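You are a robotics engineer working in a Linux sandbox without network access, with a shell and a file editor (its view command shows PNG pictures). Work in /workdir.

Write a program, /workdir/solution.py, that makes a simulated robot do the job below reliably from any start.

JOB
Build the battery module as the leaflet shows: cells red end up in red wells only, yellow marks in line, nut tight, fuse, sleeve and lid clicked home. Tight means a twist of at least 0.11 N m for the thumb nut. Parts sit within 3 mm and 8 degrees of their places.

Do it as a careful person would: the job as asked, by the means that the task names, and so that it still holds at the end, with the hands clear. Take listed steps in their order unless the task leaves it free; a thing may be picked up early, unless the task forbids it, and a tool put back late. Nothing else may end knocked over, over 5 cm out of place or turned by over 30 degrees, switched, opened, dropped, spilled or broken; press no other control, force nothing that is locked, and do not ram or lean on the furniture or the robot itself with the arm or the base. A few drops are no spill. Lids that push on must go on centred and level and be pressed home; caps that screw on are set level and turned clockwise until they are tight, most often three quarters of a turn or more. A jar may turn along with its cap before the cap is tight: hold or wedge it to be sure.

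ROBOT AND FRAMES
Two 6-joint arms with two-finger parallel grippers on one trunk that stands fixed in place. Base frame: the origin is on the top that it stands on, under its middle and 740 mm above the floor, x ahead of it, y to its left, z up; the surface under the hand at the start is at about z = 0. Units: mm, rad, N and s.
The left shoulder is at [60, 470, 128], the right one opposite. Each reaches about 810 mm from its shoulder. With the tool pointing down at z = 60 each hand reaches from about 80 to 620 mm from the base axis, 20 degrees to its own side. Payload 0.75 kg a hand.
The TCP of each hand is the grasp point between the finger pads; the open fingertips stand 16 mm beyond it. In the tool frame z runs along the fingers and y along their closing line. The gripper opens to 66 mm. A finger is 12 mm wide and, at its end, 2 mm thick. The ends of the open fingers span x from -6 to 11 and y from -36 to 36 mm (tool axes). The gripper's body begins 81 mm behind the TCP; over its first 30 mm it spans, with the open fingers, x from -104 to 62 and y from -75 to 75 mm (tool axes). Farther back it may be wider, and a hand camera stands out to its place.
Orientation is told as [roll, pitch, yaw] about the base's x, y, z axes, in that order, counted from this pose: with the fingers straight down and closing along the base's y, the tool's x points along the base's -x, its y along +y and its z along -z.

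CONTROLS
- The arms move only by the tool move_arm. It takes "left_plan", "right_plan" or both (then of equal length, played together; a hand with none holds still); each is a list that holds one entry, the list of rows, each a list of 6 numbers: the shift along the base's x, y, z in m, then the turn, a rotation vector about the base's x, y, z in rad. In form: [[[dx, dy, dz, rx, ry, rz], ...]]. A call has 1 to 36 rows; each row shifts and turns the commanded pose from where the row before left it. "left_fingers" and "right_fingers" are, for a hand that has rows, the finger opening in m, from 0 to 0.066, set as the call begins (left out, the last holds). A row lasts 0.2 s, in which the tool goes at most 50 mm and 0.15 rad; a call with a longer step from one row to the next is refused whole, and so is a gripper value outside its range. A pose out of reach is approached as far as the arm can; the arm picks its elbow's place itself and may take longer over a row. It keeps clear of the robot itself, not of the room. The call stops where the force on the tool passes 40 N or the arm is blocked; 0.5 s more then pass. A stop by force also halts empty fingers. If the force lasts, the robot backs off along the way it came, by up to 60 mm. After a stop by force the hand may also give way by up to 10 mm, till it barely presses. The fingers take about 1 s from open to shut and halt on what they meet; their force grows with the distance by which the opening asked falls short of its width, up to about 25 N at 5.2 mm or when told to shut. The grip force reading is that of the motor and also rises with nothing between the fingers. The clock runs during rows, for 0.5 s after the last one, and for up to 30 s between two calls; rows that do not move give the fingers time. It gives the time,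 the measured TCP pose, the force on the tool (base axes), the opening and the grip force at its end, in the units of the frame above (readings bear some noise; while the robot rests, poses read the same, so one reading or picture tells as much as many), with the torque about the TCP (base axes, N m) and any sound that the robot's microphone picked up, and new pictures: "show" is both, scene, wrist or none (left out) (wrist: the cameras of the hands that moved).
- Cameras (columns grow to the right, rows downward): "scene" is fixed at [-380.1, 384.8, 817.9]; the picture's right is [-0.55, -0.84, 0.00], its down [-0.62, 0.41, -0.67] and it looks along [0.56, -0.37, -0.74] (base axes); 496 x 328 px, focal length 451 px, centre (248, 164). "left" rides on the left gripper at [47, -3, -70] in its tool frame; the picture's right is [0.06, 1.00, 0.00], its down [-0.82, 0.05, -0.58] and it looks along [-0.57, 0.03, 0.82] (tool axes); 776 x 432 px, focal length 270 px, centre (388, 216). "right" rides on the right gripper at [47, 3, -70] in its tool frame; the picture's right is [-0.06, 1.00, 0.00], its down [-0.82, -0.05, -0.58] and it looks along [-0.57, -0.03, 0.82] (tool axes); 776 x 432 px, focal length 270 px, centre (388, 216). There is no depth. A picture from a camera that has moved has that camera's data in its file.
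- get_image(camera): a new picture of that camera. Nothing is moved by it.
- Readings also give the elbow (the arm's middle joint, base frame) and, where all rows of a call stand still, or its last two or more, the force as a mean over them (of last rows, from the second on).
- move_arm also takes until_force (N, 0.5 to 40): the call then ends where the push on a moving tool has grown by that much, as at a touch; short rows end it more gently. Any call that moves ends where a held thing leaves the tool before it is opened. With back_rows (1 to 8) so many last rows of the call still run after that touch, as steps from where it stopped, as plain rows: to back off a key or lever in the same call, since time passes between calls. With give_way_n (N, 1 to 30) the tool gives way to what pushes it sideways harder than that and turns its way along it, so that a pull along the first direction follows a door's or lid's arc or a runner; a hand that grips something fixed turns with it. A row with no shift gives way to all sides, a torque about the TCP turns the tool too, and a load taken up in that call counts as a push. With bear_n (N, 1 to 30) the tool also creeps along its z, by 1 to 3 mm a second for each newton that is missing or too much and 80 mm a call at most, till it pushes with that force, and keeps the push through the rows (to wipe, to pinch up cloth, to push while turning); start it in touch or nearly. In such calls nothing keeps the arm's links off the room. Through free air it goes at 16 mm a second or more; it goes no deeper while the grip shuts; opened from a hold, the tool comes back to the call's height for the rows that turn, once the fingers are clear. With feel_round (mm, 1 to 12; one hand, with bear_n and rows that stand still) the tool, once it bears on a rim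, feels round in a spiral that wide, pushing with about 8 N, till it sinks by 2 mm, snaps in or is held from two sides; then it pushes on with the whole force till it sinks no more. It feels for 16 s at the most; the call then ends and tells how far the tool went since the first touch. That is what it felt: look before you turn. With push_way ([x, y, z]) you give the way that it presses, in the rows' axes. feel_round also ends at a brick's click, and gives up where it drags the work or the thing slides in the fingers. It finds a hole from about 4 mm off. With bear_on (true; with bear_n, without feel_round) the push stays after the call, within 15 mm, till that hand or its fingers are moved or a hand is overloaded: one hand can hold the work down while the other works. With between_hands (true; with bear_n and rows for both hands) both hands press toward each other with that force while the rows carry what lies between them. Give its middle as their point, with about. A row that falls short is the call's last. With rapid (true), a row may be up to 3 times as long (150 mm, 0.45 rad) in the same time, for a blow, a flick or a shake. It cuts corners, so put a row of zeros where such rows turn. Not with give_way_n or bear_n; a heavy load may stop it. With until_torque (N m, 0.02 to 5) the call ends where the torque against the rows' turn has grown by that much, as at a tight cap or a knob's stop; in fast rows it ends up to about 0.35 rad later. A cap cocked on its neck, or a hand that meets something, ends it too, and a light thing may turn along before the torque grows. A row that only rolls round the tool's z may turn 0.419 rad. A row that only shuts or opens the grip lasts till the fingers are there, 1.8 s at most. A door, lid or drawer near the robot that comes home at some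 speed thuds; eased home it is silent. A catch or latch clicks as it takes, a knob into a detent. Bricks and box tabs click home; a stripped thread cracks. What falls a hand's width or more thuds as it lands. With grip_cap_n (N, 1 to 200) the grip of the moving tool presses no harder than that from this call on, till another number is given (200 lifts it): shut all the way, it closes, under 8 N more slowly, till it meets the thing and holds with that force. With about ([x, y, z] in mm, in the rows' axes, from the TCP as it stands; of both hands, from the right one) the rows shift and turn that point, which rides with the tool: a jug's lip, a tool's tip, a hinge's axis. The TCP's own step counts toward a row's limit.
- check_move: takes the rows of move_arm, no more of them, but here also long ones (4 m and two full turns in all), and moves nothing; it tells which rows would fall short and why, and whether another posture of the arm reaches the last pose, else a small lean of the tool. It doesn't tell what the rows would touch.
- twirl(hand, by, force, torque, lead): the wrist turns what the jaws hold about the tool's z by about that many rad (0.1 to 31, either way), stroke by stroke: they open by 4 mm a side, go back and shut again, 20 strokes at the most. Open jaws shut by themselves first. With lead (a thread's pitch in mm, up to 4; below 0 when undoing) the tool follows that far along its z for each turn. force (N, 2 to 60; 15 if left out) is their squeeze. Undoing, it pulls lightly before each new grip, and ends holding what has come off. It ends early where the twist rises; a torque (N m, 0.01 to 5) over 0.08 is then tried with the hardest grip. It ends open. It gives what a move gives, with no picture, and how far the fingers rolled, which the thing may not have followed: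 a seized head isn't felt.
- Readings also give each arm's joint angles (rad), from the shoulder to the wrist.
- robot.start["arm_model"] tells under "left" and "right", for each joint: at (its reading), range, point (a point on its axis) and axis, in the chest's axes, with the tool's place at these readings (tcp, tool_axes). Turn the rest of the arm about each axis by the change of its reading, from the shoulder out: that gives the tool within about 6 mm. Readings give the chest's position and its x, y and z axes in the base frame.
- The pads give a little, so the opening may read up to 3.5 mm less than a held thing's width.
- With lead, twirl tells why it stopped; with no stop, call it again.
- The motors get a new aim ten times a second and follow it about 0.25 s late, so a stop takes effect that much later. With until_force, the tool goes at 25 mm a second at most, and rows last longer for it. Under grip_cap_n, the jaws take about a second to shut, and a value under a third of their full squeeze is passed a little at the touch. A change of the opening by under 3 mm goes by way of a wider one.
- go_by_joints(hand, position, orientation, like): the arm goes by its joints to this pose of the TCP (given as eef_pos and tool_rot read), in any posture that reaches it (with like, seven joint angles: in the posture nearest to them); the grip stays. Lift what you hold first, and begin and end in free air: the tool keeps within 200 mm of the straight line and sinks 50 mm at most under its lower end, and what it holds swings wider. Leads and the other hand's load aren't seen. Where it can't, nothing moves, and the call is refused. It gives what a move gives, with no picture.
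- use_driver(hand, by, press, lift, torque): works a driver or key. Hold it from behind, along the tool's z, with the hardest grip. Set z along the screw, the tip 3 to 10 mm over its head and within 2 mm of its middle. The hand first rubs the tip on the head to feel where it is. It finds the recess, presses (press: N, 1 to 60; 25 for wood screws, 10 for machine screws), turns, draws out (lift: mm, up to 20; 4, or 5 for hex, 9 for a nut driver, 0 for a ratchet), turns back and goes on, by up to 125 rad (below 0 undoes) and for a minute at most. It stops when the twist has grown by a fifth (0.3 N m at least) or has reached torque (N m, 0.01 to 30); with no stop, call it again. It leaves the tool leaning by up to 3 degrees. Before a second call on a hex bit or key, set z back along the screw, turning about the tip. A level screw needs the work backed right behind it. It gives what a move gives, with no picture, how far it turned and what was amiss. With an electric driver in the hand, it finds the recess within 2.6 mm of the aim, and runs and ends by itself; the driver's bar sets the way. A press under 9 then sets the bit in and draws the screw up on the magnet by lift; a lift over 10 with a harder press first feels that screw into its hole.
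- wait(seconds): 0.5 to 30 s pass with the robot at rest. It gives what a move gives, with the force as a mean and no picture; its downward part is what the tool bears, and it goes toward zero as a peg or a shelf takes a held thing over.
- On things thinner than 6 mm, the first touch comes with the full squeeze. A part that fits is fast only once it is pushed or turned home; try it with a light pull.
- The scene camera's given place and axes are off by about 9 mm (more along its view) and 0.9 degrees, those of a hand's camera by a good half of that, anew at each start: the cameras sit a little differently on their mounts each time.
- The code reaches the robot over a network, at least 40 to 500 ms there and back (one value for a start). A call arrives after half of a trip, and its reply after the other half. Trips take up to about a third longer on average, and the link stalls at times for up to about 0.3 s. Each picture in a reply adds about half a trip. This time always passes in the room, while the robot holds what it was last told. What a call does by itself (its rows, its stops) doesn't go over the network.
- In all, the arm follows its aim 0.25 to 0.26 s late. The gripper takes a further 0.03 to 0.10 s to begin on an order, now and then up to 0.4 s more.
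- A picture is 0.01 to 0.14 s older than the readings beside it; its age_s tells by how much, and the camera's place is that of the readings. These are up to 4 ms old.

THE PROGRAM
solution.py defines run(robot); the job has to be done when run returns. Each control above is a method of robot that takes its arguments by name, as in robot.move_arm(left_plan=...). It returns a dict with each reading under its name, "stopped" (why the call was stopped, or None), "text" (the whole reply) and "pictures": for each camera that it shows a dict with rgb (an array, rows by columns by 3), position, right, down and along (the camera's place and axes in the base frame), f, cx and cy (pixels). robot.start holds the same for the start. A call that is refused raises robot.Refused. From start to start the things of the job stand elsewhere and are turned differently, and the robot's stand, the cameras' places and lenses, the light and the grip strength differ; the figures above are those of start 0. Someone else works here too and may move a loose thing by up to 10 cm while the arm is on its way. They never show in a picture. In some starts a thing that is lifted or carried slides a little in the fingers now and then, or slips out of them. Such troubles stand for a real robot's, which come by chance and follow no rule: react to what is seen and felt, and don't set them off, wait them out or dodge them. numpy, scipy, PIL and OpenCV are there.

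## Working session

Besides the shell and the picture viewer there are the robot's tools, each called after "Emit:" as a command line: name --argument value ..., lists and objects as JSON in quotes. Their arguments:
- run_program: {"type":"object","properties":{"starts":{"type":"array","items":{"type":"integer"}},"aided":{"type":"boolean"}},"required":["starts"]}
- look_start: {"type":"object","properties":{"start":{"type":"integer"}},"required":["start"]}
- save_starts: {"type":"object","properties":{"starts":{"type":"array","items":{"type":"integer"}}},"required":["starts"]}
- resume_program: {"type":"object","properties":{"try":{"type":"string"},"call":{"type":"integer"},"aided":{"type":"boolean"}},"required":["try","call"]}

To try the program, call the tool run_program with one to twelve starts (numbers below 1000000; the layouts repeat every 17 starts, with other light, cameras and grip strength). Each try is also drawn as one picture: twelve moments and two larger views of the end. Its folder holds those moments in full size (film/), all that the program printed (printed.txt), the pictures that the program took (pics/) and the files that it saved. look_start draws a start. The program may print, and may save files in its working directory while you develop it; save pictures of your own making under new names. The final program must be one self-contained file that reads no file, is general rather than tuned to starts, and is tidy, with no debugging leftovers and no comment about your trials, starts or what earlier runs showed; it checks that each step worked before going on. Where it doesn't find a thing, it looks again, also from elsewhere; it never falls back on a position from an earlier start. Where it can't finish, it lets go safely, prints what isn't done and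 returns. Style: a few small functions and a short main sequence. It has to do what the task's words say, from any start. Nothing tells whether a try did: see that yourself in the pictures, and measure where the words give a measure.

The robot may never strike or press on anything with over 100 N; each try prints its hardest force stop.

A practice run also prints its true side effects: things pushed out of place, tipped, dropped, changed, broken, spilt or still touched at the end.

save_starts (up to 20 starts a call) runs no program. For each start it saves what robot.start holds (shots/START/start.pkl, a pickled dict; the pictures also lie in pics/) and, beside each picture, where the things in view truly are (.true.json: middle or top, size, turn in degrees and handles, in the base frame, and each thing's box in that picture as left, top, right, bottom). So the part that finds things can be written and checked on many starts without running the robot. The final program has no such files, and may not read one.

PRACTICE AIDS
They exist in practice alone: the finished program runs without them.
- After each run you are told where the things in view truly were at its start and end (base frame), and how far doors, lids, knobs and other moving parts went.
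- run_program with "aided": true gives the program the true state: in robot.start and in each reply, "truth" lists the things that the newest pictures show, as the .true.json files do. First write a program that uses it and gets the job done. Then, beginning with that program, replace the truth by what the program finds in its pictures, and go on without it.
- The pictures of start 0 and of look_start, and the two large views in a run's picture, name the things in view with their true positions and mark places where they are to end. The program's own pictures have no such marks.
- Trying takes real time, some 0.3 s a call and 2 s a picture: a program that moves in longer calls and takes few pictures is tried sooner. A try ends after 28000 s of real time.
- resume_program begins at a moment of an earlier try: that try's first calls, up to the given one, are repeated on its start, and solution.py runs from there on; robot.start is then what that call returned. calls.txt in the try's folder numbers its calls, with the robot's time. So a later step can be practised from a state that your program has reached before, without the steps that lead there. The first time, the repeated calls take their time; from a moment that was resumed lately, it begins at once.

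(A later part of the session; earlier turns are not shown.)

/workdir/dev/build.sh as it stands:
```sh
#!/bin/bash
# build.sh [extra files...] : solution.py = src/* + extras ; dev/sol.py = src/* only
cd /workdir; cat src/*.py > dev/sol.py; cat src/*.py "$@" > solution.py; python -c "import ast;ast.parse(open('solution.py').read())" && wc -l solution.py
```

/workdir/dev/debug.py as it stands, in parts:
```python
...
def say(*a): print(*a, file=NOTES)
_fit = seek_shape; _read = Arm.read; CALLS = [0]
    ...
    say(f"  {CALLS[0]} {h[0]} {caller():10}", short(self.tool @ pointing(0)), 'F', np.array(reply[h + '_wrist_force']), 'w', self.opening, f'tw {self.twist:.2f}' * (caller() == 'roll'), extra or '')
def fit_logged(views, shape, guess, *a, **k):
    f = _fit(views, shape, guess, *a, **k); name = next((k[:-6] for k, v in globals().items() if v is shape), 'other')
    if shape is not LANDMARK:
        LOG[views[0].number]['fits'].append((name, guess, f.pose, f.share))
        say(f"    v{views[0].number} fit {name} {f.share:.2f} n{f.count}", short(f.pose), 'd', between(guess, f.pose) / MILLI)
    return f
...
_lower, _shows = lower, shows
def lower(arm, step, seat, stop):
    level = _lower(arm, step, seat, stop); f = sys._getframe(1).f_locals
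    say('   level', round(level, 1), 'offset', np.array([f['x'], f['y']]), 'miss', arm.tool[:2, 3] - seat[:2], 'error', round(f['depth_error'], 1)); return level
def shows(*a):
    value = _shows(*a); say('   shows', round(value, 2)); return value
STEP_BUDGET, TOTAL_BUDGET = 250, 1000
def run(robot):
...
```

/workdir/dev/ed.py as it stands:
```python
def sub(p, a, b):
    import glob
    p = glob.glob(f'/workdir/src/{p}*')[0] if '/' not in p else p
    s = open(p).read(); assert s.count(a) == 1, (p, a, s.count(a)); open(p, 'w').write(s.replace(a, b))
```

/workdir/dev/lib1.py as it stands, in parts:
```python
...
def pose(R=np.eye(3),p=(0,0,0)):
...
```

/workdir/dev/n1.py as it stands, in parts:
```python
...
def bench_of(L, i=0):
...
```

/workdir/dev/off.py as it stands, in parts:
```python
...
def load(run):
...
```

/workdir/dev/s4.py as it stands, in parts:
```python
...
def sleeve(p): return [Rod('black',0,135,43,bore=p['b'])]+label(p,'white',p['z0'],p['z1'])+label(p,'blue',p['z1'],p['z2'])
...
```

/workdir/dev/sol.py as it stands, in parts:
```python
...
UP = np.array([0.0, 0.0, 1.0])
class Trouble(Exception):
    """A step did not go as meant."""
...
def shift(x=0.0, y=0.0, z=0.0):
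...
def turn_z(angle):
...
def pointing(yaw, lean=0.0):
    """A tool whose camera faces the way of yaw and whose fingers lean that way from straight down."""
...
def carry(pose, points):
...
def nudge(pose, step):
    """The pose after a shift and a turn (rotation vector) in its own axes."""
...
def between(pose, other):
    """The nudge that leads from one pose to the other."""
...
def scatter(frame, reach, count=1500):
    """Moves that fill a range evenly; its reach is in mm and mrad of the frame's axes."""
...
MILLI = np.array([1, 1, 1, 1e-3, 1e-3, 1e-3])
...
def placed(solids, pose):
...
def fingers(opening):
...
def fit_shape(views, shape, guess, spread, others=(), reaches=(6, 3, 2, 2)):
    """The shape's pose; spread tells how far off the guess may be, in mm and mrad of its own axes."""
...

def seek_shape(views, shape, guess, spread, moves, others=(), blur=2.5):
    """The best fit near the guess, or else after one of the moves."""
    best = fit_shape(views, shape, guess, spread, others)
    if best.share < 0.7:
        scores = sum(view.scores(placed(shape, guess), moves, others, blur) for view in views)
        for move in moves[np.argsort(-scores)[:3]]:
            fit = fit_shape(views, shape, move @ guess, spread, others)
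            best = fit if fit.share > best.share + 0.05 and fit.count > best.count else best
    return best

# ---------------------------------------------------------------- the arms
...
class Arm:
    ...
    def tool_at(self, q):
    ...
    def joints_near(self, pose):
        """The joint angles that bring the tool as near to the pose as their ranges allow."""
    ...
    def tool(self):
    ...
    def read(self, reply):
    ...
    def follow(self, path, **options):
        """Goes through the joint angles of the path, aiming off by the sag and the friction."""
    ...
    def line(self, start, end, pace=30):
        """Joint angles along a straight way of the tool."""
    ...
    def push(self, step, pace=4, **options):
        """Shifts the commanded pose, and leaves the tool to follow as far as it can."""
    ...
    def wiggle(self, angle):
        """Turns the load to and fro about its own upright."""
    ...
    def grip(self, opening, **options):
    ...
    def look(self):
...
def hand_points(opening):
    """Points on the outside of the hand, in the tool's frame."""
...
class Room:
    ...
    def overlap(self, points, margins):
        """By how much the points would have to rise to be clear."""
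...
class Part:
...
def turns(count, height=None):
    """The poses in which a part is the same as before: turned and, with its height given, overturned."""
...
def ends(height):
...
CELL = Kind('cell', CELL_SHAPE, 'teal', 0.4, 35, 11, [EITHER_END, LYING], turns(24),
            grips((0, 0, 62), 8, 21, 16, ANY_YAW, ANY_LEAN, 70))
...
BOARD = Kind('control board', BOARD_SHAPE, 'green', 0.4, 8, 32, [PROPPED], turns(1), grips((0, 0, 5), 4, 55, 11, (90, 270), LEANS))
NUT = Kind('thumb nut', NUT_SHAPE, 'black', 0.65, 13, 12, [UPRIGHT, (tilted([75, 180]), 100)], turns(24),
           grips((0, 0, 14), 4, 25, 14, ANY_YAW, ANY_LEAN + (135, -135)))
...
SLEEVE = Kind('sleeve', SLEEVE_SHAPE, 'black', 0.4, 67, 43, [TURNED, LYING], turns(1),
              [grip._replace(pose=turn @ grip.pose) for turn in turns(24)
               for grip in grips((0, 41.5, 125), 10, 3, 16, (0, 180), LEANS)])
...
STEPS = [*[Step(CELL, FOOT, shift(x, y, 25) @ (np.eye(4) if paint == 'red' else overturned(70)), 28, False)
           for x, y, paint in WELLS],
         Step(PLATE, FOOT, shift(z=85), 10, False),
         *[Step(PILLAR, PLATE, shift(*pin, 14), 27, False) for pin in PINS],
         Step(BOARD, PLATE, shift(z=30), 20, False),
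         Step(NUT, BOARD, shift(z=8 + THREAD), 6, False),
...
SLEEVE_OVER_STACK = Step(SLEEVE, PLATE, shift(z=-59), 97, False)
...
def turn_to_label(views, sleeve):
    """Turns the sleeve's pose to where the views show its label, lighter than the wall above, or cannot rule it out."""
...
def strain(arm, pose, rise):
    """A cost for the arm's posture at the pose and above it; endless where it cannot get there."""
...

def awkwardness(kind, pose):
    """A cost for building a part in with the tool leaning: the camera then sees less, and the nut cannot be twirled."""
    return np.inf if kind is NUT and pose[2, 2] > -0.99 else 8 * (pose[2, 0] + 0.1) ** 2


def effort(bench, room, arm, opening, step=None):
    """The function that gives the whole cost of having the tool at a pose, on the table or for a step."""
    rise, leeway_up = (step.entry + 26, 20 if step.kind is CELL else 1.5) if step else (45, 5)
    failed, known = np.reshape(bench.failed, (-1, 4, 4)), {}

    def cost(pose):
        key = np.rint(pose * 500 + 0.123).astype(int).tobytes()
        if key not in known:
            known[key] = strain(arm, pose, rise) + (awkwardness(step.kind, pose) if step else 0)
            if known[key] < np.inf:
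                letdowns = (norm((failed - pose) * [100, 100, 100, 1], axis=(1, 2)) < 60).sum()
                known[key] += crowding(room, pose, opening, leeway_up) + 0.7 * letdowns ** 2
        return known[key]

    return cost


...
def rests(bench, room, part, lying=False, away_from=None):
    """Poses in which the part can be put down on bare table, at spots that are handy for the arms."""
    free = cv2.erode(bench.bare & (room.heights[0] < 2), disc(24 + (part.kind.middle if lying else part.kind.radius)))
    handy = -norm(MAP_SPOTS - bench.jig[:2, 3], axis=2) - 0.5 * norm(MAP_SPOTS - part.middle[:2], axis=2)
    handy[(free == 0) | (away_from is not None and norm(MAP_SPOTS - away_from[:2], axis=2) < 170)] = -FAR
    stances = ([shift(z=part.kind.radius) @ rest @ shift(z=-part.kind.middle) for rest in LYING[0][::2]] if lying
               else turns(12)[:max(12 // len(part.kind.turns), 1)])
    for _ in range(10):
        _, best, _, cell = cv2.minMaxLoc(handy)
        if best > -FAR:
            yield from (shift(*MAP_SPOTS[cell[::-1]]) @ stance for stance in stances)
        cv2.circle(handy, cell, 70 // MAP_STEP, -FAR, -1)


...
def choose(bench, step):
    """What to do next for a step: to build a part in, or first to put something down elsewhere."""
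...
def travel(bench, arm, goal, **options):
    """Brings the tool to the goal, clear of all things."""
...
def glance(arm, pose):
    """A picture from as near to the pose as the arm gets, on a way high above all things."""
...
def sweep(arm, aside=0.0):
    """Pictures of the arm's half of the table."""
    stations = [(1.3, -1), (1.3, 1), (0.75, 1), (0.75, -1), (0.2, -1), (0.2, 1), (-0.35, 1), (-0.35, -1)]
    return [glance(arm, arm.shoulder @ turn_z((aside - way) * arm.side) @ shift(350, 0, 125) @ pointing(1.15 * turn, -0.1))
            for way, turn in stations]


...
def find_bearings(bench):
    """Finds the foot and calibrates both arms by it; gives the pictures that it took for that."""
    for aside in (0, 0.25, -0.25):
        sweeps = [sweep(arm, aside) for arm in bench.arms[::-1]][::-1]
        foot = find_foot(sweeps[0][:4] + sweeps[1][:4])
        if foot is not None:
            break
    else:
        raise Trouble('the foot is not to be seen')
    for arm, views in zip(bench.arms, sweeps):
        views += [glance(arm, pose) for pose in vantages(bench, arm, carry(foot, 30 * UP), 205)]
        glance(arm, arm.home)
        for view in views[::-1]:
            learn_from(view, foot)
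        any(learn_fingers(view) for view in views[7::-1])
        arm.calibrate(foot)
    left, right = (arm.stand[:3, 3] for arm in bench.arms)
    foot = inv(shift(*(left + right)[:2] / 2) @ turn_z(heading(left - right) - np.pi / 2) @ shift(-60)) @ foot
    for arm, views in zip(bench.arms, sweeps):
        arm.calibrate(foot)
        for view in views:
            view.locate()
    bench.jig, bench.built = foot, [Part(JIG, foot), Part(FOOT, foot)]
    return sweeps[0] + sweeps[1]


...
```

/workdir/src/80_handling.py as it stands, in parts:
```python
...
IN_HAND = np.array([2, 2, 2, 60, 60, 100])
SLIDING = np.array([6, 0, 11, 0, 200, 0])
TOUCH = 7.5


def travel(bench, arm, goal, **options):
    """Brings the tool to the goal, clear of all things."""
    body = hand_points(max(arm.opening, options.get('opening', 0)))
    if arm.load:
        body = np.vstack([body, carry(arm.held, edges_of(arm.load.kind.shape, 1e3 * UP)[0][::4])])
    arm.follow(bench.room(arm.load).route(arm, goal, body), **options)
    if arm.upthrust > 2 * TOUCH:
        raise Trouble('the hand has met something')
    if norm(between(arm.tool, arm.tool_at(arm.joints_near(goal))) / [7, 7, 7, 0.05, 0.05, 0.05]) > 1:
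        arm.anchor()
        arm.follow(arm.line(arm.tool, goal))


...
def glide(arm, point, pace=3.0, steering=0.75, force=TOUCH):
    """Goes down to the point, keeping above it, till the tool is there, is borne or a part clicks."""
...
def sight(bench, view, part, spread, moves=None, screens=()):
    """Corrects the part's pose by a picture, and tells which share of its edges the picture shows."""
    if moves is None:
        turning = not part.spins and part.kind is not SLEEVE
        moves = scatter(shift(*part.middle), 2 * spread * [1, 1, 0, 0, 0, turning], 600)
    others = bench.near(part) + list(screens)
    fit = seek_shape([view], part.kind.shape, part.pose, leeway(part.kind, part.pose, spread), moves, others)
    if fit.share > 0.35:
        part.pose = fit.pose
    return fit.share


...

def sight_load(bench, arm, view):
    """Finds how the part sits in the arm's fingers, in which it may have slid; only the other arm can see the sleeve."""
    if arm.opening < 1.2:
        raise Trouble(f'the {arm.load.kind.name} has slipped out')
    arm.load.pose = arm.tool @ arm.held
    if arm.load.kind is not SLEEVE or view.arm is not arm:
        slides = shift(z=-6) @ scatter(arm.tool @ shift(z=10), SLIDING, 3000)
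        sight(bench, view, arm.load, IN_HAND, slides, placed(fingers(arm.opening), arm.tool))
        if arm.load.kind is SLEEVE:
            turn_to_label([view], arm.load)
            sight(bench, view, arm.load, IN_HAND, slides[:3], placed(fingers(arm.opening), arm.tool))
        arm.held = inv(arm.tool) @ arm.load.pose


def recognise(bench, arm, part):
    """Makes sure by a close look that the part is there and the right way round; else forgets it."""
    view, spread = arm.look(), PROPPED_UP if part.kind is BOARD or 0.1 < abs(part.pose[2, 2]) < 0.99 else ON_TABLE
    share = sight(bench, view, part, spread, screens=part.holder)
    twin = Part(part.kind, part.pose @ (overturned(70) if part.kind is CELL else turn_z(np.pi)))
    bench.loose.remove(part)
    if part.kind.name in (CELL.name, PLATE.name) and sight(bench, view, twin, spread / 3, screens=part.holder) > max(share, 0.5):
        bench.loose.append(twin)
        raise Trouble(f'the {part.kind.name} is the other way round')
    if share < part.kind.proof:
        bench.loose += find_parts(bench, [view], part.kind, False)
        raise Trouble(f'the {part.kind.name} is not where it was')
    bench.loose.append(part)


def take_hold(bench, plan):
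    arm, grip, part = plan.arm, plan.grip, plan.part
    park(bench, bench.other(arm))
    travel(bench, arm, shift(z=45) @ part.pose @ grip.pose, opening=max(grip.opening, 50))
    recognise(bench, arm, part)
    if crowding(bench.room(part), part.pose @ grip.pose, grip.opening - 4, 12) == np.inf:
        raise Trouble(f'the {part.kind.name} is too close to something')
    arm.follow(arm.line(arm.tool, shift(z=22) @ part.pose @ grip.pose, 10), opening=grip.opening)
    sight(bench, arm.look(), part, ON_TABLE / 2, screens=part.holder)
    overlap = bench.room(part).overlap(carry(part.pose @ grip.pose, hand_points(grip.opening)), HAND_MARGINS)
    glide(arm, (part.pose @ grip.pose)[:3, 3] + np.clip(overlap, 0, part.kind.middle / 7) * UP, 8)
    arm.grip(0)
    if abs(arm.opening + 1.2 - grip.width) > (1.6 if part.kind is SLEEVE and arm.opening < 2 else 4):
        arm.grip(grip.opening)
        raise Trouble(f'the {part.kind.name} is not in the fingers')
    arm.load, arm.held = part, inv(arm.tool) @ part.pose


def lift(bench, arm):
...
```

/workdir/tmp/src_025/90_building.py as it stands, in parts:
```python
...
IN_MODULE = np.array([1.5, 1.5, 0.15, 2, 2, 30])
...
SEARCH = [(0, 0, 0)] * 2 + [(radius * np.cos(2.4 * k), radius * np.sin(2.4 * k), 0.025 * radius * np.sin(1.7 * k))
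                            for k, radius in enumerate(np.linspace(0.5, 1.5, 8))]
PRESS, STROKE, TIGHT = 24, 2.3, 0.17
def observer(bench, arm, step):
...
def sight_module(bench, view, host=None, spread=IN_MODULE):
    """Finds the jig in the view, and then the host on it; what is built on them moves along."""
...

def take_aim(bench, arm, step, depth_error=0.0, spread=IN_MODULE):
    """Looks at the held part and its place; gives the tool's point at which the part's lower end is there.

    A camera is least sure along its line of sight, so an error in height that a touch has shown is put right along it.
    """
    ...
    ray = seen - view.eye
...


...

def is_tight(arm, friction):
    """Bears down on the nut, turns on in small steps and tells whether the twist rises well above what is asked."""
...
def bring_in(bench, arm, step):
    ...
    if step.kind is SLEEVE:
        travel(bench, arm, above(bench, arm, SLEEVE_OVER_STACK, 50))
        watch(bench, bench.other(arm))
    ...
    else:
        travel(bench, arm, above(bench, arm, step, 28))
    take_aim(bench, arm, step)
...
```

```bash
cd /workdir/dev && python - <<'E'
from ed import sub
sub('85', """    \"\"\"Pictures of the arm's half of the table.\"\"\"
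    stations = [(1.3, -1), (1.3, 1), (0.75, 1), (0.75, -1), (0.2, -1), (0.2, 1), (-0.35, 1), (-0.35, -1)]
    return [glance(arm, arm.shoulder @ turn_z((aside - way) * arm.side) @ shift(350, 0, 125) @ pointing(1.15 * turn, -0.1))
            for way, turn in stations]
""", """    \"\"\"Pictures of the arm's half of the table; toward the table's end the hand keeps near its own base.\"\"\"
    stations = np.array([(1.3, -1), (1.3, 1), (0.85, 1), (0.8, -1), (0.3, -1), (0.45, 1), (0.05, 1), (-0.25, -1)])
    return [glance(arm, arm.shoulder @ turn_z(-inward * arm.side) @ shift(np.clip(275 + 150 * inward, 220, 350), 0, 125)
                   @ pointing(1.15 * turn * arm.side, -0.1)) for inward, turn in stations - (aside, 0)]
""")
sub('85', "for aside in (0, 0.25, -0.25):", "for aside in (0, 0.2, -0.2):")

sub('30', """    \"\"\"The best fit near the guess, or else after one of the moves.\"\"\"
    best = fit_shape(views, shape, guess, spread, others)
    if best.share < 0.7:
        scores = sum(view.scores(placed(shape, guess), moves, others, blur) for view in views)
        for move in moves[np.argsort(-scores)[:3]]:
            fit = fit_shape(views, shape, move @ guess, spread, others)
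            best = fit if fit.share > best.share + 0.05 and fit.count > best.count else best
    return best
""", """    \"\"\"The fit near the guess, or else a clearly better one after one of the moves.\"\"\"
    near = fit_shape([view], shape, guess, spread, others)
    if near.share > 0.7:
        return near
    scores = view.scores(placed(shape, guess), moves, others, 2.5)
    fits = [fit_shape([view], shape, move @ guess, spread, others) for move in moves[np.argsort(-scores)[:3]]]
    return max((fit for fit in fits if fit.share > near.share + 0.14 and fit.count > near.count),
               key=lambda fit: fit.share, default=near)
""")
sub('30', "def seek_shape(views, shape, guess, spread, moves, others=(), blur=2.5):", "def seek_shape(view, shape, guess, spread, moves, others=()):")
sub('60', "seek_shape([view],", "seek_shape(view,"); sub('80', "seek_shape([view],", "seek_shape(view,"); sub('85', "seek_shape([view],", "seek_shape(view,")

# planner
sub('70', '''def awkwardness(kind, pose):
    """A cost for building a part in with the tool leaning: the camera then sees less, and the nut cannot be twirled."""
    return np.inf if kind is NUT and pose[2, 2] > -0.99 else 8 * (pose[2, 0] + 0.1) ** 2
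''', '''def awkwardness(room, kind, pose):
    """A cost for building a part in with the tool leaning, or with the camera looking across something."""
    if kind is NUT and pose[2, 2] > -0.99:
        return np.inf
    return 8 * (pose[2, 0] + 0.1) ** 2 + (room.overlap(carry(pose, [(24, -4, 0), (24, 4, 0)]), 0) > -10)
''')
sub('70', "awkwardness(step.kind, pose) if", "awkwardness(room, step.kind, pose) if")
sub('70', """               else turns(12)[:max(12 // len(part.kind.turns), 1)])""", """               else ends(70) if part.kind is CELL else turns(12)[:max(12 // len(part.kind.turns), 1)])""")
sub('70', "(step.entry + 26, 20 if", "(step.entry + approach(step), 20 if")
sub('70', '''def effort(bench''', '''def approach(step):
    """How high above the mouth of its place a part is brought at first; a cell has to clear its neighbours."""
    return 56 if step.kind is CELL or step is SLEEVE_OVER_STACK else 24


def effort(bench''')

# handling
sub('80', "SLIDING = np.array([6, 0, 11, 0, 200, 0])\n", "SLIDING = np.array([6, 0, 11, 0, 200, 0])\nSWINGING = np.array([6, 0, 11, 0, 1100, 0])\n")
sub('80', '''    body = hand_points(max(arm.opening, options.get('opening', 0)))
''', '''    nearest, leeway_near = arm.tool_at(arm.joints_near(goal)), [7, 7, 7, 0.05, 0.05, 0.05]
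    if norm(between(goal, nearest) / leeway_near) > 5:
        raise Trouble('a pose is out of reach')
    body = hand_points(max(arm.opening, options.get('opening', 0)))
''')
sub('80', "between(arm.tool, arm.tool_at(arm.joints_near(goal))) / [7, 7, 7, 0.05, 0.05, 0.05])", "between(arm.tool, nearest) / leeway_near)")
s = open('../src/80_handling.py').read(); a = s.index('def sight_load'); b = s.index('def recognise')
open('../src/80_handling.py', 'w').write(s[:a] + '''def sight_load(bench, arm, view):
    """Finds how the part sits in the fingers, in which it may have slid, and tells whether it is seen.

    Only the other arm can see the sleeve.
    """
    part, screens = arm.load, placed(fingers(arm.opening), arm.tool)
    if arm.opening < 1.2:
        raise Trouble(f'the {part.kind.name} has slipped out')
    part.pose, size = arm.tool @ arm.held, min(part.kind.middle / 15, 1)
    if part.kind is SLEEVE and view.arm is arm:
        return False
    for reach in (SLIDING, SWINGING):
        slides = shift(z=-6 * size) @ scatter(arm.tool @ shift(z=10), reach * np.repeat([size, 1], 3), 3000)
        share = sight(bench, view, part, IN_HAND, slides, screens)
        if share > SHOWN:
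            break
    if part.kind is SLEEVE:
        turn_to_label([view], part)
        sight(bench, view, part, IN_HAND, slides[:3], screens)
    arm.held = inv(arm.tool) @ part.pose
    return share > SHOWN - 0.07


''' + s[b:])
sub('80', "    if fit.share > 0.35:\n", "    if fit.share > SHOWN:\n")
sub('80', "TOUCH = 7.5\n", "TOUCH, SHOWN = 7.5, 0.35\n")
sub('80', "    arm.load, arm.held = part, inv(arm.tool) @ part.pose\n",
 "    arm.load, arm.held = part, inv(nudge(grip.pose, between(part.pose @ grip.pose, arm.tool) * [1, 0, 1, 0, 1, 1]))\n")
sub('80', """        if arm.load:
            room = bench.room(arm.load)
""", """        if arm.load:
            lift(bench, arm)
            room = bench.room(arm.load)
""")

# building
s = open('../src/90_building.py').read(); a = s.index('def take_aim'); b = s.index('def is_tight')
open('../src/90_building.py', 'w').write(s[:a] + '''def take_aim(bench, arm, step, spread=IN_MODULE):
    """Looks at the held part and its place; gives the tool's point at which the part's lower end is there."""
    host, view = bench.host(step), observer(bench, arm, step).look()
    if not sight_load(bench, arm, view):
        raise Trouble(f'the {step.kind.name} is not seen in the fingers')
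    sight_module(bench, view, host, spread)
    lower_end = 2 * step.kind.middle * UP * (step.place[2, 2] < 0)
    return arm.tool[:3, 3] + carry(host.pose @ step.place, lower_end) - carry(arm.load.pose, lower_end)


def above(bench, arm, step, height, turn=0.0):
    """The tool's pose that has the held part so high above the mouth of its place."""
    return shift(z=step.entry + height) @ bench.host(step).pose @ step.place @ turn_z(turn) @ inv(arm.held)


def line_up(bench, arm, step, offset, turn):
    """Brings the held part square above the mouth of its place; gives the tool's point at the seat."""
    height = max((arm.tool - above(bench, arm, step, 0))[2, 3] - 4, 17)
    for _ in range(3):
        goal = above(bench, arm, step, height, turn)
        if arm.tool[:, 2] @ goal[:, 2] < np.cos(0.35):
            raise Trouble(f'the {step.kind.name} has swung round in the fingers')
        arm.follow(arm.line(arm.tool, goal, 5))
        seat = take_aim(bench, arm, step)
        if norm(between(arm.tool, above(bench, arm, step, height, turn))[3:]) < 0.035:
            break
    glide(arm, seat + offset + (step.entry + 6) * UP, 2.5 + height / 10)
    return take_aim(bench, arm, step, IN_MODULE / 4) + offset


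def lower(arm, step, seat, stop):
    """Lowers the held part to stop mm above its seat, or presses it till it clicks; tells whether it got there."""
    def level():
        return arm.tool[2, 3] - seat[2]

    clicks = arm.clicks
    glide(arm, seat + (step.entry - 4) * UP, 2.5, force=TOUCH + 4 * step.clicks)
    if level() < step.entry - 1.5 and arm.clicks == clicks:
        if step.kind is BOARD:
            glide(arm, seat + 3 * UP)
            if level() > 5:
                arm.wiggle(0.09)
        if step.clicks:
            glide(arm, seat - 7 * UP, 4, 0.5, PRESS)
        else:
            glide(arm, seat + stop * UP, *((7, 0.5) if step.kind is SLEEVE else (5, 0)), TOUCH + 4)
    return arm.clicks > clicks if step.clicks else level() < max(stop, 0) + 3.8


def insert(bench, arm, step, stop=-4.0):
    """Brings the held part into its place; where it catches, it is raised and tried a little to the side."""
    for x, y, turn in SEARCH:
        offset = np.array([x, y, 0]) * (2 if step.kind.middle > 30 else 1)
        if lower(arm, step, line_up(bench, arm, step, offset, turn), stop):
            return
        arm.push((8 + arm.upthrust / 2) * UP)
    raise Trouble(f'the {step.kind.name} does not go home')


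''' + s[b:])
sub('90', "above(bench, arm, SLEEVE_OVER_STACK, 50))", "above(bench, arm, SLEEVE_OVER_STACK, approach(SLEEVE_OVER_STACK)))")
sub('90', "above(bench, arm, step, 28))", "above(bench, arm, step, approach(step)))")
D='/workdir/dev/debug.py'
sub(D, """    level = _lower(arm, step, seat, stop); f = sys._getframe(1).f_locals
    say('   level', round(level, 1), 'offset', np.array([f['x'], f['y']]), 'miss', arm.tool[:2, 3] - seat[:2], 'error', round(f['depth_error'], 1)); return level""",
"""    ok = _lower(arm, step, seat, stop); f = sys._getframe(1).f_locals
    say('   level', round(arm.tool[2, 3] - seat[2], 1), 'offset', f['offset'][:2], 'miss', arm.tool[:2, 3] - seat[:2], ok); return ok""")
sub(D, "def fit_logged(views, shape, guess, *a, **k):\n    f = _fit(views, shape", "def fit_logged(view, shape, guess, *a, **k):\n    views = [view]; f = _fit(view, shape")
sub(D, "250, 1000", "400, 1500")
E
./build.sh dev/debug.py; grep -h -A400 "== step 14" ../runs/025_start19/notes.txt | grep -E "level|heard|glide" | sed 's/  */ /g' | cut -c1-120 | grep -B3 level; grep -h -A400 "== step 13" ../runs/025_start{18,20,22,24,28}/notes.txt | grep -E "level|== " | tr '\n' ' ' | sed 's/  */ /g;s/error [^ ]*//g'
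```

```text
1677 solution.py
 793 r glide [291.8 46.4 187.1 -0.2 -14.4 90.6] F [0.8 3.3 0.8] w 7.0 
 795 r glide [291.7 45.8 180.7 -0. -14. 90.4] F [ 7.3 12.6 3.2] w 7.0 
 796 r glide [292.2 46.8 180.2 -0.1 -14.3 90.4] F [ 6.9 14.3 7.7] w 7.0 
 level 6.2 offset [0 0] miss [ 0.7 -0.1] error 0.0
--
 803 r glide [290.5 47.6 180.4 -0.2 -14.3 90.3] F [ 6. 14.1 4.6] w 7.0 
 804 r glide [290.5 47.5 179.7 -0.2 -14.3 90.4] F [ 7.6 15.7 7.5] w 7.0 
 805 r glide [290.6 47.8 179.2 -0.3 -14.5 90.5] F [ 7.2 13.5 7.7] w 7.0 
 level 6.0 offset [0 0] miss [-0.8 0.4] error -0.8
--
 811 r glide [291.9 48.4 183.5 -0.2 -15. 90. ] F [0.2 2.7 1.9] w 7.0 
 813 r glide [292.1 48.4 180.7 -0.3 -14.9 90. ] F [ 5.6 10.1 5.2] w 7.0 
 814 r glide [292.1 48.5 180.3 -0.4 -15.4 89.9] F [ 7.4 13.3 8.3] w 7.0 
 level 8.1 offset [0.5 0. ] miss [0.2 0.1] error -1.8
--
 823 r glide [290.2 47. 175.5 -0.3 -14.6 91.4] F [2.5 5.5 2.9] w 7.0 
 824 r glide [290.2 47. 175.1 -0.4 -14.9 91.4] F [ 5.3 12.9 8.2] w 7.0 
 825 r glide [290.2 47. 174.8 -0.7 -15.4 91.5] F [ 4.1 9.8 11.7] w 7.0 
 level 1.4 offset [-0.5 0.4] miss [-0.6 -1. ] error -0.7
== step 13 sleeve 752 level 35.5 offset [0 0] miss [-0.6 -1.2]  level -0.9 offset [0 0] miss [-1.9 0.3]  == step 14 lid 803 level 0.2 offset [0 0] miss [ 0.3 -0.5]  == step 13 sleeve 632 level 34.9 offset [0 0] miss [0.1 0.4]  level -0.1 offset [0 0] miss [-0.2 0.2]  == step 14 lid 679 level 0.3 offset [0 0] miss [-0. 0.9]  == step 13 sleeve 639 level 36.6 offset [0 0] miss [0. 0.4]  level -0.2 offset [0 0] miss [-0.3 1.1]  == step 14 lid 692 level 1.0 offset [0 0] miss [-0.4 -0.2]  == step 13 sleeve 817 level 35.1 offset [0 0] miss [-0.1 -0.8]  level -0.1 offset [0 0] miss [-0.6 0.3]  == step 14 lid 865 level 0.8 offset [0 0] miss [-0. 0.4]  == step 13 sleeve 595 level 36.3 offset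 [0 0] miss [-0.3 -0.7]  level 0.0 offset [0 0] miss [-0.9 0.8]  == step 14 lid 643 level 0.7 offset [0 0] miss [0. 0.6]  
```

```bash
cd /workdir/dev && cat > p2.py <<'E'
"""p2.py STEP RUN... : replan offline"""
from n1 import *
def short(T): return np.r_[T[:3, 3], np.degrees(Rotation.from_matrix(T[:3, :3]).as_euler('xyz'))]
st = int(sys.argv[1])
for run in sys.argv[2:]:
    L = load(run); b = bench_of(L); b.failed = []
    for s in STEPS[:st]:
        b.built.append(Part(s.kind, b.host(s).pose @ s.place)); c = [p for p in b.loose if p.kind is s.kind]
        if c: b.loose.remove(max(c, key=lambda p: p.pose[2, 2] * s.place[2, 2]))
    try: p = choose(b, STEPS[st])
    except Trouble as e: print(run, e); continue
    G = p.goal @ p.grip.pose; top = shift(z=150) @ G
    print(int(run[9:]) % 17, f'{p.cost:.1f}', p.arm.hand, 'build' if p.step else 'RELAY', short(G @ pointing(0)).round(), *((between(top, p.arm.tool_at(p.arm.joints_near(top))) / MILLI, [z for z in range(0, 200, 10) if strain(p.arm, G, z) < 99][-1]) if st == 13 else [b.room(p.part).overlap(carry(G, [(24, -4, 0), (24, 4, 0)]), 0) > -10]))
E
echo '024_start0 025_start18 025_start19 025_start20 024_start21 025_start22 025_start23 025_start24 024_start25 024_start26 025_start27 025_start28 025_start29 025_start30 025_start31 025_start32 024_start33' > all17; python p2.py 13 $(cat all17) & python p2.py 3 $(cat all17) > ../tmp/o2.txt; wait; cat ../tmp/o2.txt
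```

```text
0 0.3 right build [279. -67. 157.   0.  -0.  61.] [-1.2  0.  -0.  -0.1 -6.2  0. ] 140
1 0.9 right build [249.  60. 157.   0. -15.  75.] [29.7  2.1 11.5 -0.   0.  -0. ] 80
2 1.0 right build [319.  21. 157.   0. -15.  45.] [25.3 -7.4 10.6  0.  -0.   0. ] 90
3 0.4 right build [273. -19. 157.   0.  -0.  60.] [21.8 -1.8 16.6  0.   0.  -0. ] 90
4 0.6 right build [272. -32. 157.  -0.  -0. -30.] [ -0.9 -13.2  10.3   0.   -0.   -0. ] 110
5 0.3 right build [ 208. -129.  157.    0.   -0.   60.] [-0.  0. -0. -0. -0. -0.] 190
6 0.3 right build [243.  -3. 157.   0.  -0.  90.] [24.3  9.2 19.4  0.   0.   0. ] 80
7 0.7 right build [246. -98. 157.   0.  -0.  90.] [-0.  0.  0. -0.  0.  0.] 180
8 2.1 right build [261.  36. 157.  -0. -15.  30.] [ 21.9 -16.3  12.5   0.    0.   -0. ] 90
9 0.4 right build [226. -70. 157.   0.  -0.  60.] [ 0.  0. -0. -0. -0. -0.] 170
10 1.1 right build [322. -11. 157.   0. -15.  75.] [ 8.3  2.   3.7 -0.  -0.   0. ] 130
11 0.5 right build [311. -79. 157.   0.  -0.  45.] [ 0. -0.  0.  0.  0. -0.] 140
12 0.5 right build [323. -69. 157.   0.  -0.  60.] [ 9.   0.5  7.1  0.   0.  -0. ] 120
13 0.2 right build [197.  11. 157.   0.  -0.  75.] [23.7  0.5 17.9  0.   0.   0. ] 90
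14 0.2 right build [249. -31. 157.   0.  -0.  59.] [ 9.2 -1.2  7.3  0.  -0.  -0. ] 120
15 4.4 right build [245. 106. 156.   0. -30.  75.] [17.9  0.8  1.5  0.   0.  -0. ] 110
16 3.4 right build [255.  24. 157.   0. -15. 136.] [13.2 26.5 17.3 -0.   0.   0. ] 80
0 0.3 right build [243. -71.  95.   0.  -0.  76.] False
1 0.8 left build [289.  26.  95.   0.  -0.  75.] False
2 0.7 left build [291.  26.  95.   0.  -0.  75.] False
3 1.8 left build [237. -23.  95.   0.  -0.  75.] False
4 0.8 right build [292. -23.  95.   0. -15.  75.] False
5 3.6 right build [ 243. -176.   95.   -0.  -15.   75.] False
6 2.4 left build [284. -26.  95.   0. -15. -90.] True
7 2.2 right build [ 287. -125.   95.   -0.  -15.   75.] False
8 2.5 left build [283. -22.  95.   0. -15. -90.] True
9 2.9 left build [190. -72.  95.   0. -15. -90.] True
10 3.9 left build [283. -21.  95.   0. -15. -90.] True
11 4.5 right build [282. -78.  94.  -0. -30. 105.] False
12 4.8 left build [287. -71.  95.   0. -15. -90.] True
13 12.0 left RELAY [127. 190.  18.  -0.  30.  -0.] False
14 5.4 left build [285. -75.  95.   0. -15. -91.] True
15 0.7 left build [286.  73.  95.   0.  -0.  75.] False
16 1.4 left build [284.  30.  95.   0.  -0.  76.] False
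```

```bash
cd /workdir/dev && python - <<'E'
from ed import sub
sub('70', '''def approach(step):
    """How high above the mouth of its place a part is brought at first; a cell has to clear its neighbours."""
    return 56 if step.kind is CELL or step is SLEEVE_OVER_STACK else 24
''', '''def approach(step):
    """From how high above its seat a part is brought in; a cell has to clear its neighbours, the sleeve the stack."""
    return 84 if step.kind is CELL else 142 if step.kind is SLEEVE else step.entry + 24
''')
sub('70', "(step.entry + approach(step), 20 if", "(0.8 * approach(step), 20 if")
sub('90', """    if step.kind is SLEEVE:
        travel(bench, arm, above(bench, arm, SLEEVE_OVER_STACK, approach(SLEEVE_OVER_STACK)))
        watch""", """    travel(bench, arm, above(bench, arm, step, approach(step) - step.entry))
    if step.kind is SLEEVE:
        watch""")
sub('90', """    else:
        travel(bench, arm, above(bench, arm, step, approach(step)))
""", "")
sub('80', "leeway_near) > 5:", "leeway_near) > 7:")
E
python p2.py 13 $(cat all17) & python p2.py 0 $(cat all17) | cut -d' ' -f1-4 | tr '\n' ';' > ../tmp/o2.txt; wait; cat ../tmp/o2.txt
```

```text
0 1.0 right build [206. -28. 157.  -0. -15.  61.] [-0. -0.  0. -0. -0. -0.] 190
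1 3.9 right build [324.  27. 156.   0. -30.  60.] [ 0.  0. -0. -0.  0. -0.] 170
2 4.1 right build [325.  28. 156.   0. -30.  60.] [ 0.  0.  0.  0.  0. -0.] 170
3 1.2 right build [276. -11. 157.   0. -15.  75.] [ 0. -0. -0.  0. -0. -0.] 160
4 1.6 right build [252.  13. 157.  -0. -15.  75.] [-0.  0.  0.  0.  0. -0.] 140
5 0.3 right build [ 208. -129.  157.    0.   -0.   60.] [-0.  0. -0. -0. -0. -0.] 190
6 0.9 right build [312. -34. 157.   0. -15.  45.] [ 0.  0. -0.  0. -0. -0.] 160
7 0.7 right build [ 258. -128.  157.    0.    0.  135.] [-0. -0. -0. -0.  0. -0.] 190
8 4.6 left build [ 256.   32.  156.   -0.  -30. -135.] [-0.  0. -0.  0.  0.  0.] 180
9 0.6 right build [169. -85. 157.   0.  -0. -30.] [ 0.  0. -0.  0. -0.  0.] 190
10 1.2 right build [243. -11. 157.   0. -15. 105.] [ 0.  0.  0. -0.  0.  0.] 160
11 0.8 right build [261. -86. 157.  -0.  -0. -30.] [-0.  0.  0.  0. -0.  0.] 170
12 1.2 right build [266. -84. 157.  -0.  -0. -30.] [ 0. -0. -0.  0. -0.  0.] 170
13 0.8 right build [196.  10. 157.   0. -15.  75.] [ 0.  0.  0. -0. -0.  0.] 170
14 0.9 right build [264. -88. 157.  -0.  -0. -31.] [ 0.  0.  0.  0. -0. -0.] 170
15 5.2 left build [320. 121. 156.   0. -30. -60.] [ 0.  0.  0. -0.  0.  0.] 190
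16 4.2 right RELAY [198. -17. 131.   0.  -0.  75.] [ 0. -0.  0. -0.  0. -0.] 160
0 0.3 right build;1 0.3 left build;2 0.2 left build;3 0.2 left build;4 0.3 left build;5 0.2 right build;6 0.9 left build;7 0.2 right build;8 0.4 left build;9 0.2 right build;10 0.3 left build;11 0.2 right build;12 0.2 right build;13 0.2 left build;14 0.1 right build;15 0.2 left build;16 0.2 left build;
```

```bash
cd /workdir/dev && ./build.sh dev/debug.py
```

```text
1675 solution.py
```

Emit:
run_program --starts '[23,27,29,30,31,32,35,36,38,42,43,50]' --aided true

```text
start 23: the simulator could not run this start; take another

start 27: the program ran to its end; ended at 1326 s after 714 calls; force stops 0; side effects: none; picture: runs/026_start27/film.png
truly, at the start (base frame, mm): battery cell middle [125.0, 329.0, 35.0], turned -26.0 degrees; battery cell middle [298.0, 241.0, 43.0], turned -64.0 degrees; battery cell middle [322.0, 309.0, 43.0], turned -64.0 degrees; battery cell middle [320.0, 196.0, 43.0], turned -64.0 degrees; battery cell middle [367.0, 219.0, 43.0], turned -64.0 degrees; battery cell middle [225.0, -107.0, 35.0], turned 64.0 degrees; battery cell middle [344.0, 264.0, 43.0], turned -64.0 degrees; link plate middle [116.0, 160.0, 25.0], turned -26.0 degrees; control board middle [306.0, -202.0, 15.0], turned -165.0 degrees; thumb nut middle [328.0, -118.0, 10.0], turned 17.0 degrees; pink fuse middle [122.0, -344.0, 12.0], turned 6.0 degrees; module sleeve middle [441.0, -51.0, 68.0], turned -150.0 degrees; module lid middle [368.0, -363.0, 8.0], turned -166.0 degrees; module foot middle [281.0, 0.0, 31.0], turned -90.0 degrees; parts board middle [245.0, -242.0, 8.0], turned -91.0 degrees; cell board middle [332.0, 230.0, 11.0], turned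 -64.0 degrees
truly, at the end (base frame, mm): module sleeve middle [285.0, 0.0, 94.0], turned -89.0 degrees; module lid middle [285.0, 0.0, 162.0], turned -90.0 degrees; parts board middle [245.0, -242.0, 8.0], turned -91.0 degrees; cell board middle [326.0, 235.0, 11.0], turned -62.0 degrees; ring binder middle [660.0, -600.0, 159.0], turned -88.0 degrees; pencil middle [693.0, -444.0, 89.0], turned -29.0 degrees; pen middle [696.0, -475.0, 75.0], turned 29.0 degrees

start 29: the simulator could not run this start; take another

start 30: the program ran to its end; ended at 1281 s after 692 calls; force stops 0; side effects: none; picture: runs/026_start30/film.png
truly, at the start (base frame, mm): battery cell middle [163.0, 184.0, 35.0], turned -26.0 degrees; battery cell middle [255.0, 244.0, 43.0], turned -91.0 degrees; battery cell middle [308.0, 293.0, 43.0], turned -91.0 degrees; battery cell middle [255.0, 194.0, 43.0], turned -91.0 degrees; battery cell middle [307.0, 194.0, 43.0], turned -91.0 degrees; battery cell middle [181.0, 83.0, 35.0], turned 172.0 degrees; battery cell middle [307.0, 243.0, 43.0], turned -91.0 degrees; link plate middle [374.0, 47.0, 25.0], turned -163.0 degrees; contact pillar middle [210.0, -120.0, 8.0], turned 30.0 degrees; control board middle [112.0, -37.0, 8.0], turned 156.0 degrees; thumb nut middle [145.0, -151.0, 10.0], turned 55.0 degrees; pink fuse middle [244.0, -167.0, 12.0], turned -170.0 degrees; module sleeve middle [343.0, -171.0, 68.0], turned -108.0 degrees; module lid middle [445.0, -338.0, 8.0], turned -12.0 degrees; module foot middle [231.0, 0.0, 31.0], turned -90.0 degrees; cell board middle [281.0, 219.0, 11.0], turned -91.0 degrees
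truly, at the end (base frame, mm): module sleeve middle [234.0, 0.0, 93.0], turned -90.0 degrees; module lid middle [234.0, 0.0, 161.0], turned 90.0 degrees; parts board middle [210.0, -295.0, 8.0], turned -90.0 degrees; cell board middle [277.0, 222.0, 11.0], turned -90.0 degrees; ring binder middle [610.0, -600.0, 159.0], turned -88.0 degrees; pencil middle [643.0, -444.0, 89.0], turned -29.0 degrees; pen middle [646.0, -475.0, 75.0], turned 29.0 degrees; pen middle [669.0, -488.0, 75.0], turned 91.0 degrees; marker pen middle [673.0, -443.0, 72.0], turned 17.0 degrees; pen pot middle [670.0, -460.0, 49.0], turned -90.0 degrees; pencil middle [698.0, -476.0, 89.0], turned 150.0 degrees; pen middle [695.0, -446.0, 75.0], turned -152.0 degrees

start 31: the simulator could not run this start; take another

start 32: the simulator could not run this start; take another

start 35: the simulator could not run this start; take another

start 36: the simulator could not run this start; take another

start 38: the simulator could not run this start; take another

start 42: the program ran to its end; ended at 1625 s after 740 calls; force stops 0; side effects: none; picture: runs/026_start42/film.png
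truly, at the start (base frame, mm): battery cell middle [198.0, 260.0, 35.0], turned -115.0 degrees; battery cell middle [326.0, 245.0, 43.0], turned -103.0 degrees; battery cell middle [388.0, 282.0, 43.0], turned -103.0 degrees; battery cell middle [314.0, 196.0, 43.0], turned -103.0 degrees; battery cell middle [365.0, 184.0, 43.0], turned -103.0 degrees; battery cell middle [376.0, 233.0, 43.0], turned -103.0 degrees; link plate middle [169.0, -72.0, 25.0], turned 2.0 degrees; contact pillar middle [296.0, -106.0, 8.0], turned -26.0 degrees; contact pillar middle [417.0, -203.0, 8.0], turned 46.0 degrees; control board middle [531.0, -246.0, 23.0], turned -107.0 degrees; thumb nut middle [439.0, -322.0, 10.0], turned 99.0 degrees; pink fuse middle [255.0, -113.0, 12.0], turned -103.0 degrees; module sleeve middle [432.0, -21.0, 68.0], turned -4.0 degrees; module lid middle [528.0, -245.0, 8.0], turned 31.0 degrees; module foot middle [281.0, 0.0, 31.0], turned -90.0 degrees; cell board middle [345.0, 215.0, 11.0], turned -103.0 degrees
truly, at the end (base frame, mm): link plate middle [285.0, 1.0, 110.0], turned -89.0 degrees; control board middle [285.0, 1.0, 122.0], turned -90.0 degrees; thumb nut middle [285.0, 1.0, 133.0], turned 122.0 degrees; pink fuse middle [285.0, -26.0, 135.0], turned -92.0 degrees; module sleeve middle [285.0, 0.0, 93.0], turned -91.0 degrees; module lid middle [285.0, 0.0, 161.0], turned 90.0 degrees; parts board middle [260.0, -295.0, 8.0], turned -90.0 degrees; cell board middle [339.0, 220.0, 11.0], turned -103.0 degrees; ring binder middle [660.0, -600.0, 159.0], turned -88.0 degrees; pencil middle [693.0, -444.0, 89.0], turned -29.0 degrees; pen middle [696.0, -475.0, 75.0], turned 29.0 degrees

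start 43: the program ran to its end; ended at 1799 s after 903 calls; force stops 0; side effects: none; picture: runs/026_start43/film.png
truly, at the start (base frame, mm): battery cell middle [65.0, 239.0, 35.0], turned -16.0 degrees; battery cell middle [61.0, 83.0, 35.0], turned -37.0 degrees; battery cell middle [223.0, 264.0, 43.0], turned -65.0 degrees; battery cell middle [218.0, 151.0, 43.0], turned -65.0 degrees; battery cell middle [265.0, 174.0, 43.0], turned -65.0 degrees; battery cell middle [76.0, -133.0, 35.0], turned -134.0 degrees; battery cell middle [244.0, 219.0, 43.0], turned -65.0 degrees; link plate middle [-36.0, -192.0, 25.0], turned -129.0 degrees; contact pillar middle [403.0, -274.0, 8.0], turned -61.0 degrees; control board middle [373.0, -386.0, 20.0], turned -45.0 degrees; thumb nut middle [252.0, -486.0, 10.0], turned 123.0 degrees; pink fuse middle [260.0, -364.0, 12.0], turned 104.0 degrees; module sleeve middle [287.0, -167.0, 68.0], turned -20.0 degrees; module lid middle [335.0, -413.0, 8.0], turned -86.0 degrees; cell board middle [231.0, 185.0, 11.0], turned -65.0 degrees; module foot middle [181.0, -50.0, 31.0], turned -90.0 degrees
truly, at the end (base frame, mm): battery cell middle [163.0, -37.0, 60.0], turned 34.0 degrees; battery cell middle [205.0, -62.0, 60.0], turned 158.0 degrees; battery cell middle [205.0, -37.0, 60.0], turned -144.0 degrees; battery cell middle [162.0, -62.0, 60.0], turned -65.0 degrees; battery cell middle [183.0, -50.0, 60.0], turned -143.0 degrees; battery cell middle [184.0, -25.0, 60.0], turned -85.0 degrees; link plate middle [182.0, -51.0, 110.0], turned -91.0 degrees; contact pillar middle [160.0, -51.0, 107.0], turned -115.0 degrees; contact pillar middle [204.0, -51.0, 107.0], turned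 37.0 degrees; control board middle [177.0, 93.0, 5.0], turned -12.0 degrees; thumb nut middle [252.0, -486.0, 10.0], turned 123.0 degrees; pink fuse middle [260.0, -364.0, 12.0], turned 104.0 degrees; module sleeve middle [287.0, -167.0, 68.0], turned -20.0 degrees; module lid middle [334.0, -414.0, 8.0], turned -86.0 degrees; parts board middle [160.0, -345.0, 8.0], turned -90.0 degrees; cell board middle [230.0, 189.0, 11.0], turned -64.0 degrees
call budget spent in step 10

start 50: the program ran to its end; ended at 1748 s after 781 calls; force stops 0; side effects: none; picture: runs/026_start50/film.png
truly, at the start (base frame, mm): battery cell middle [264.0, 451.0, 35.0], turned 73.0 degrees; battery cell middle [336.0, 301.0, 43.0], turned -99.0 degrees; battery cell middle [395.0, 342.0, 43.0], turned -99.0 degrees; battery cell middle [329.0, 251.0, 43.0], turned -99.0 degrees; battery cell middle [380.0, 244.0, 43.0], turned -99.0 degrees; battery cell middle [165.0, 168.0, 35.0], turned -140.0 degrees; battery cell middle [388.0, 293.0, 43.0], turned -99.0 degrees; link plate middle [414.0, 34.0, 25.0], turned -178.0 degrees; contact pillar middle [239.0, -186.0, 6.0], turned 2.0 degrees; contact pillar middle [156.0, 69.0, 8.0], turned 27.0 degrees; control board middle [292.0, -364.0, 18.0], turned 47.0 degrees; thumb nut middle [191.0, -252.0, 10.0], turned -68.0 degrees; module sleeve middle [383.0, -90.0, 68.0], turned 103.0 degrees; module lid middle [455.0, -277.0, 8.0], turned 143.0 degrees; ring binder middle [660.0, -550.0, 159.0], turned -88.0 degrees; parts board middle [303.0, -272.0, 8.0], turned -75.0 degrees
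truly, at the end (base frame, mm): battery cell middle [285.0, 26.0, 60.0], turned 153.0 degrees; battery cell middle [263.0, 38.0, 60.0], turned -130.0 degrees; battery cell middle [263.0, 62.0, 60.0], turned -121.0 degrees; battery cell middle [285.0, 74.0, 60.0], turned -124.0 degrees; link plate middle [285.0, 51.0, 110.0], turned -91.0 degrees; contact pillar middle [263.0, 51.0, 107.0], turned 82.0 degrees; control board middle [284.0, 51.0, 122.0], turned -91.0 degrees; thumb nut middle [285.0, 51.0, 133.0], turned -48.0 degrees; pink fuse middle [284.0, 24.0, 135.0], turned -92.0 degrees; module sleeve middle [285.0, 50.0, 93.0], turned -91.0 degrees; module lid middle [285.0, 50.0, 161.0], turned -92.0 degrees; cell board middle [352.0, 275.0, 11.0], turned -97.0 degrees; parts board middle [303.0, -272.0, 8.0], turned -75.0 degrees; ring binder middle [660.0, -550.0, 159.0], turned -88.0 degrees; leaflet middle [574.0, 160.0, 133.0], turned -91.0 degrees; pencil middle [693.0, -394.0, 89.0], turned -29.0 degrees
```

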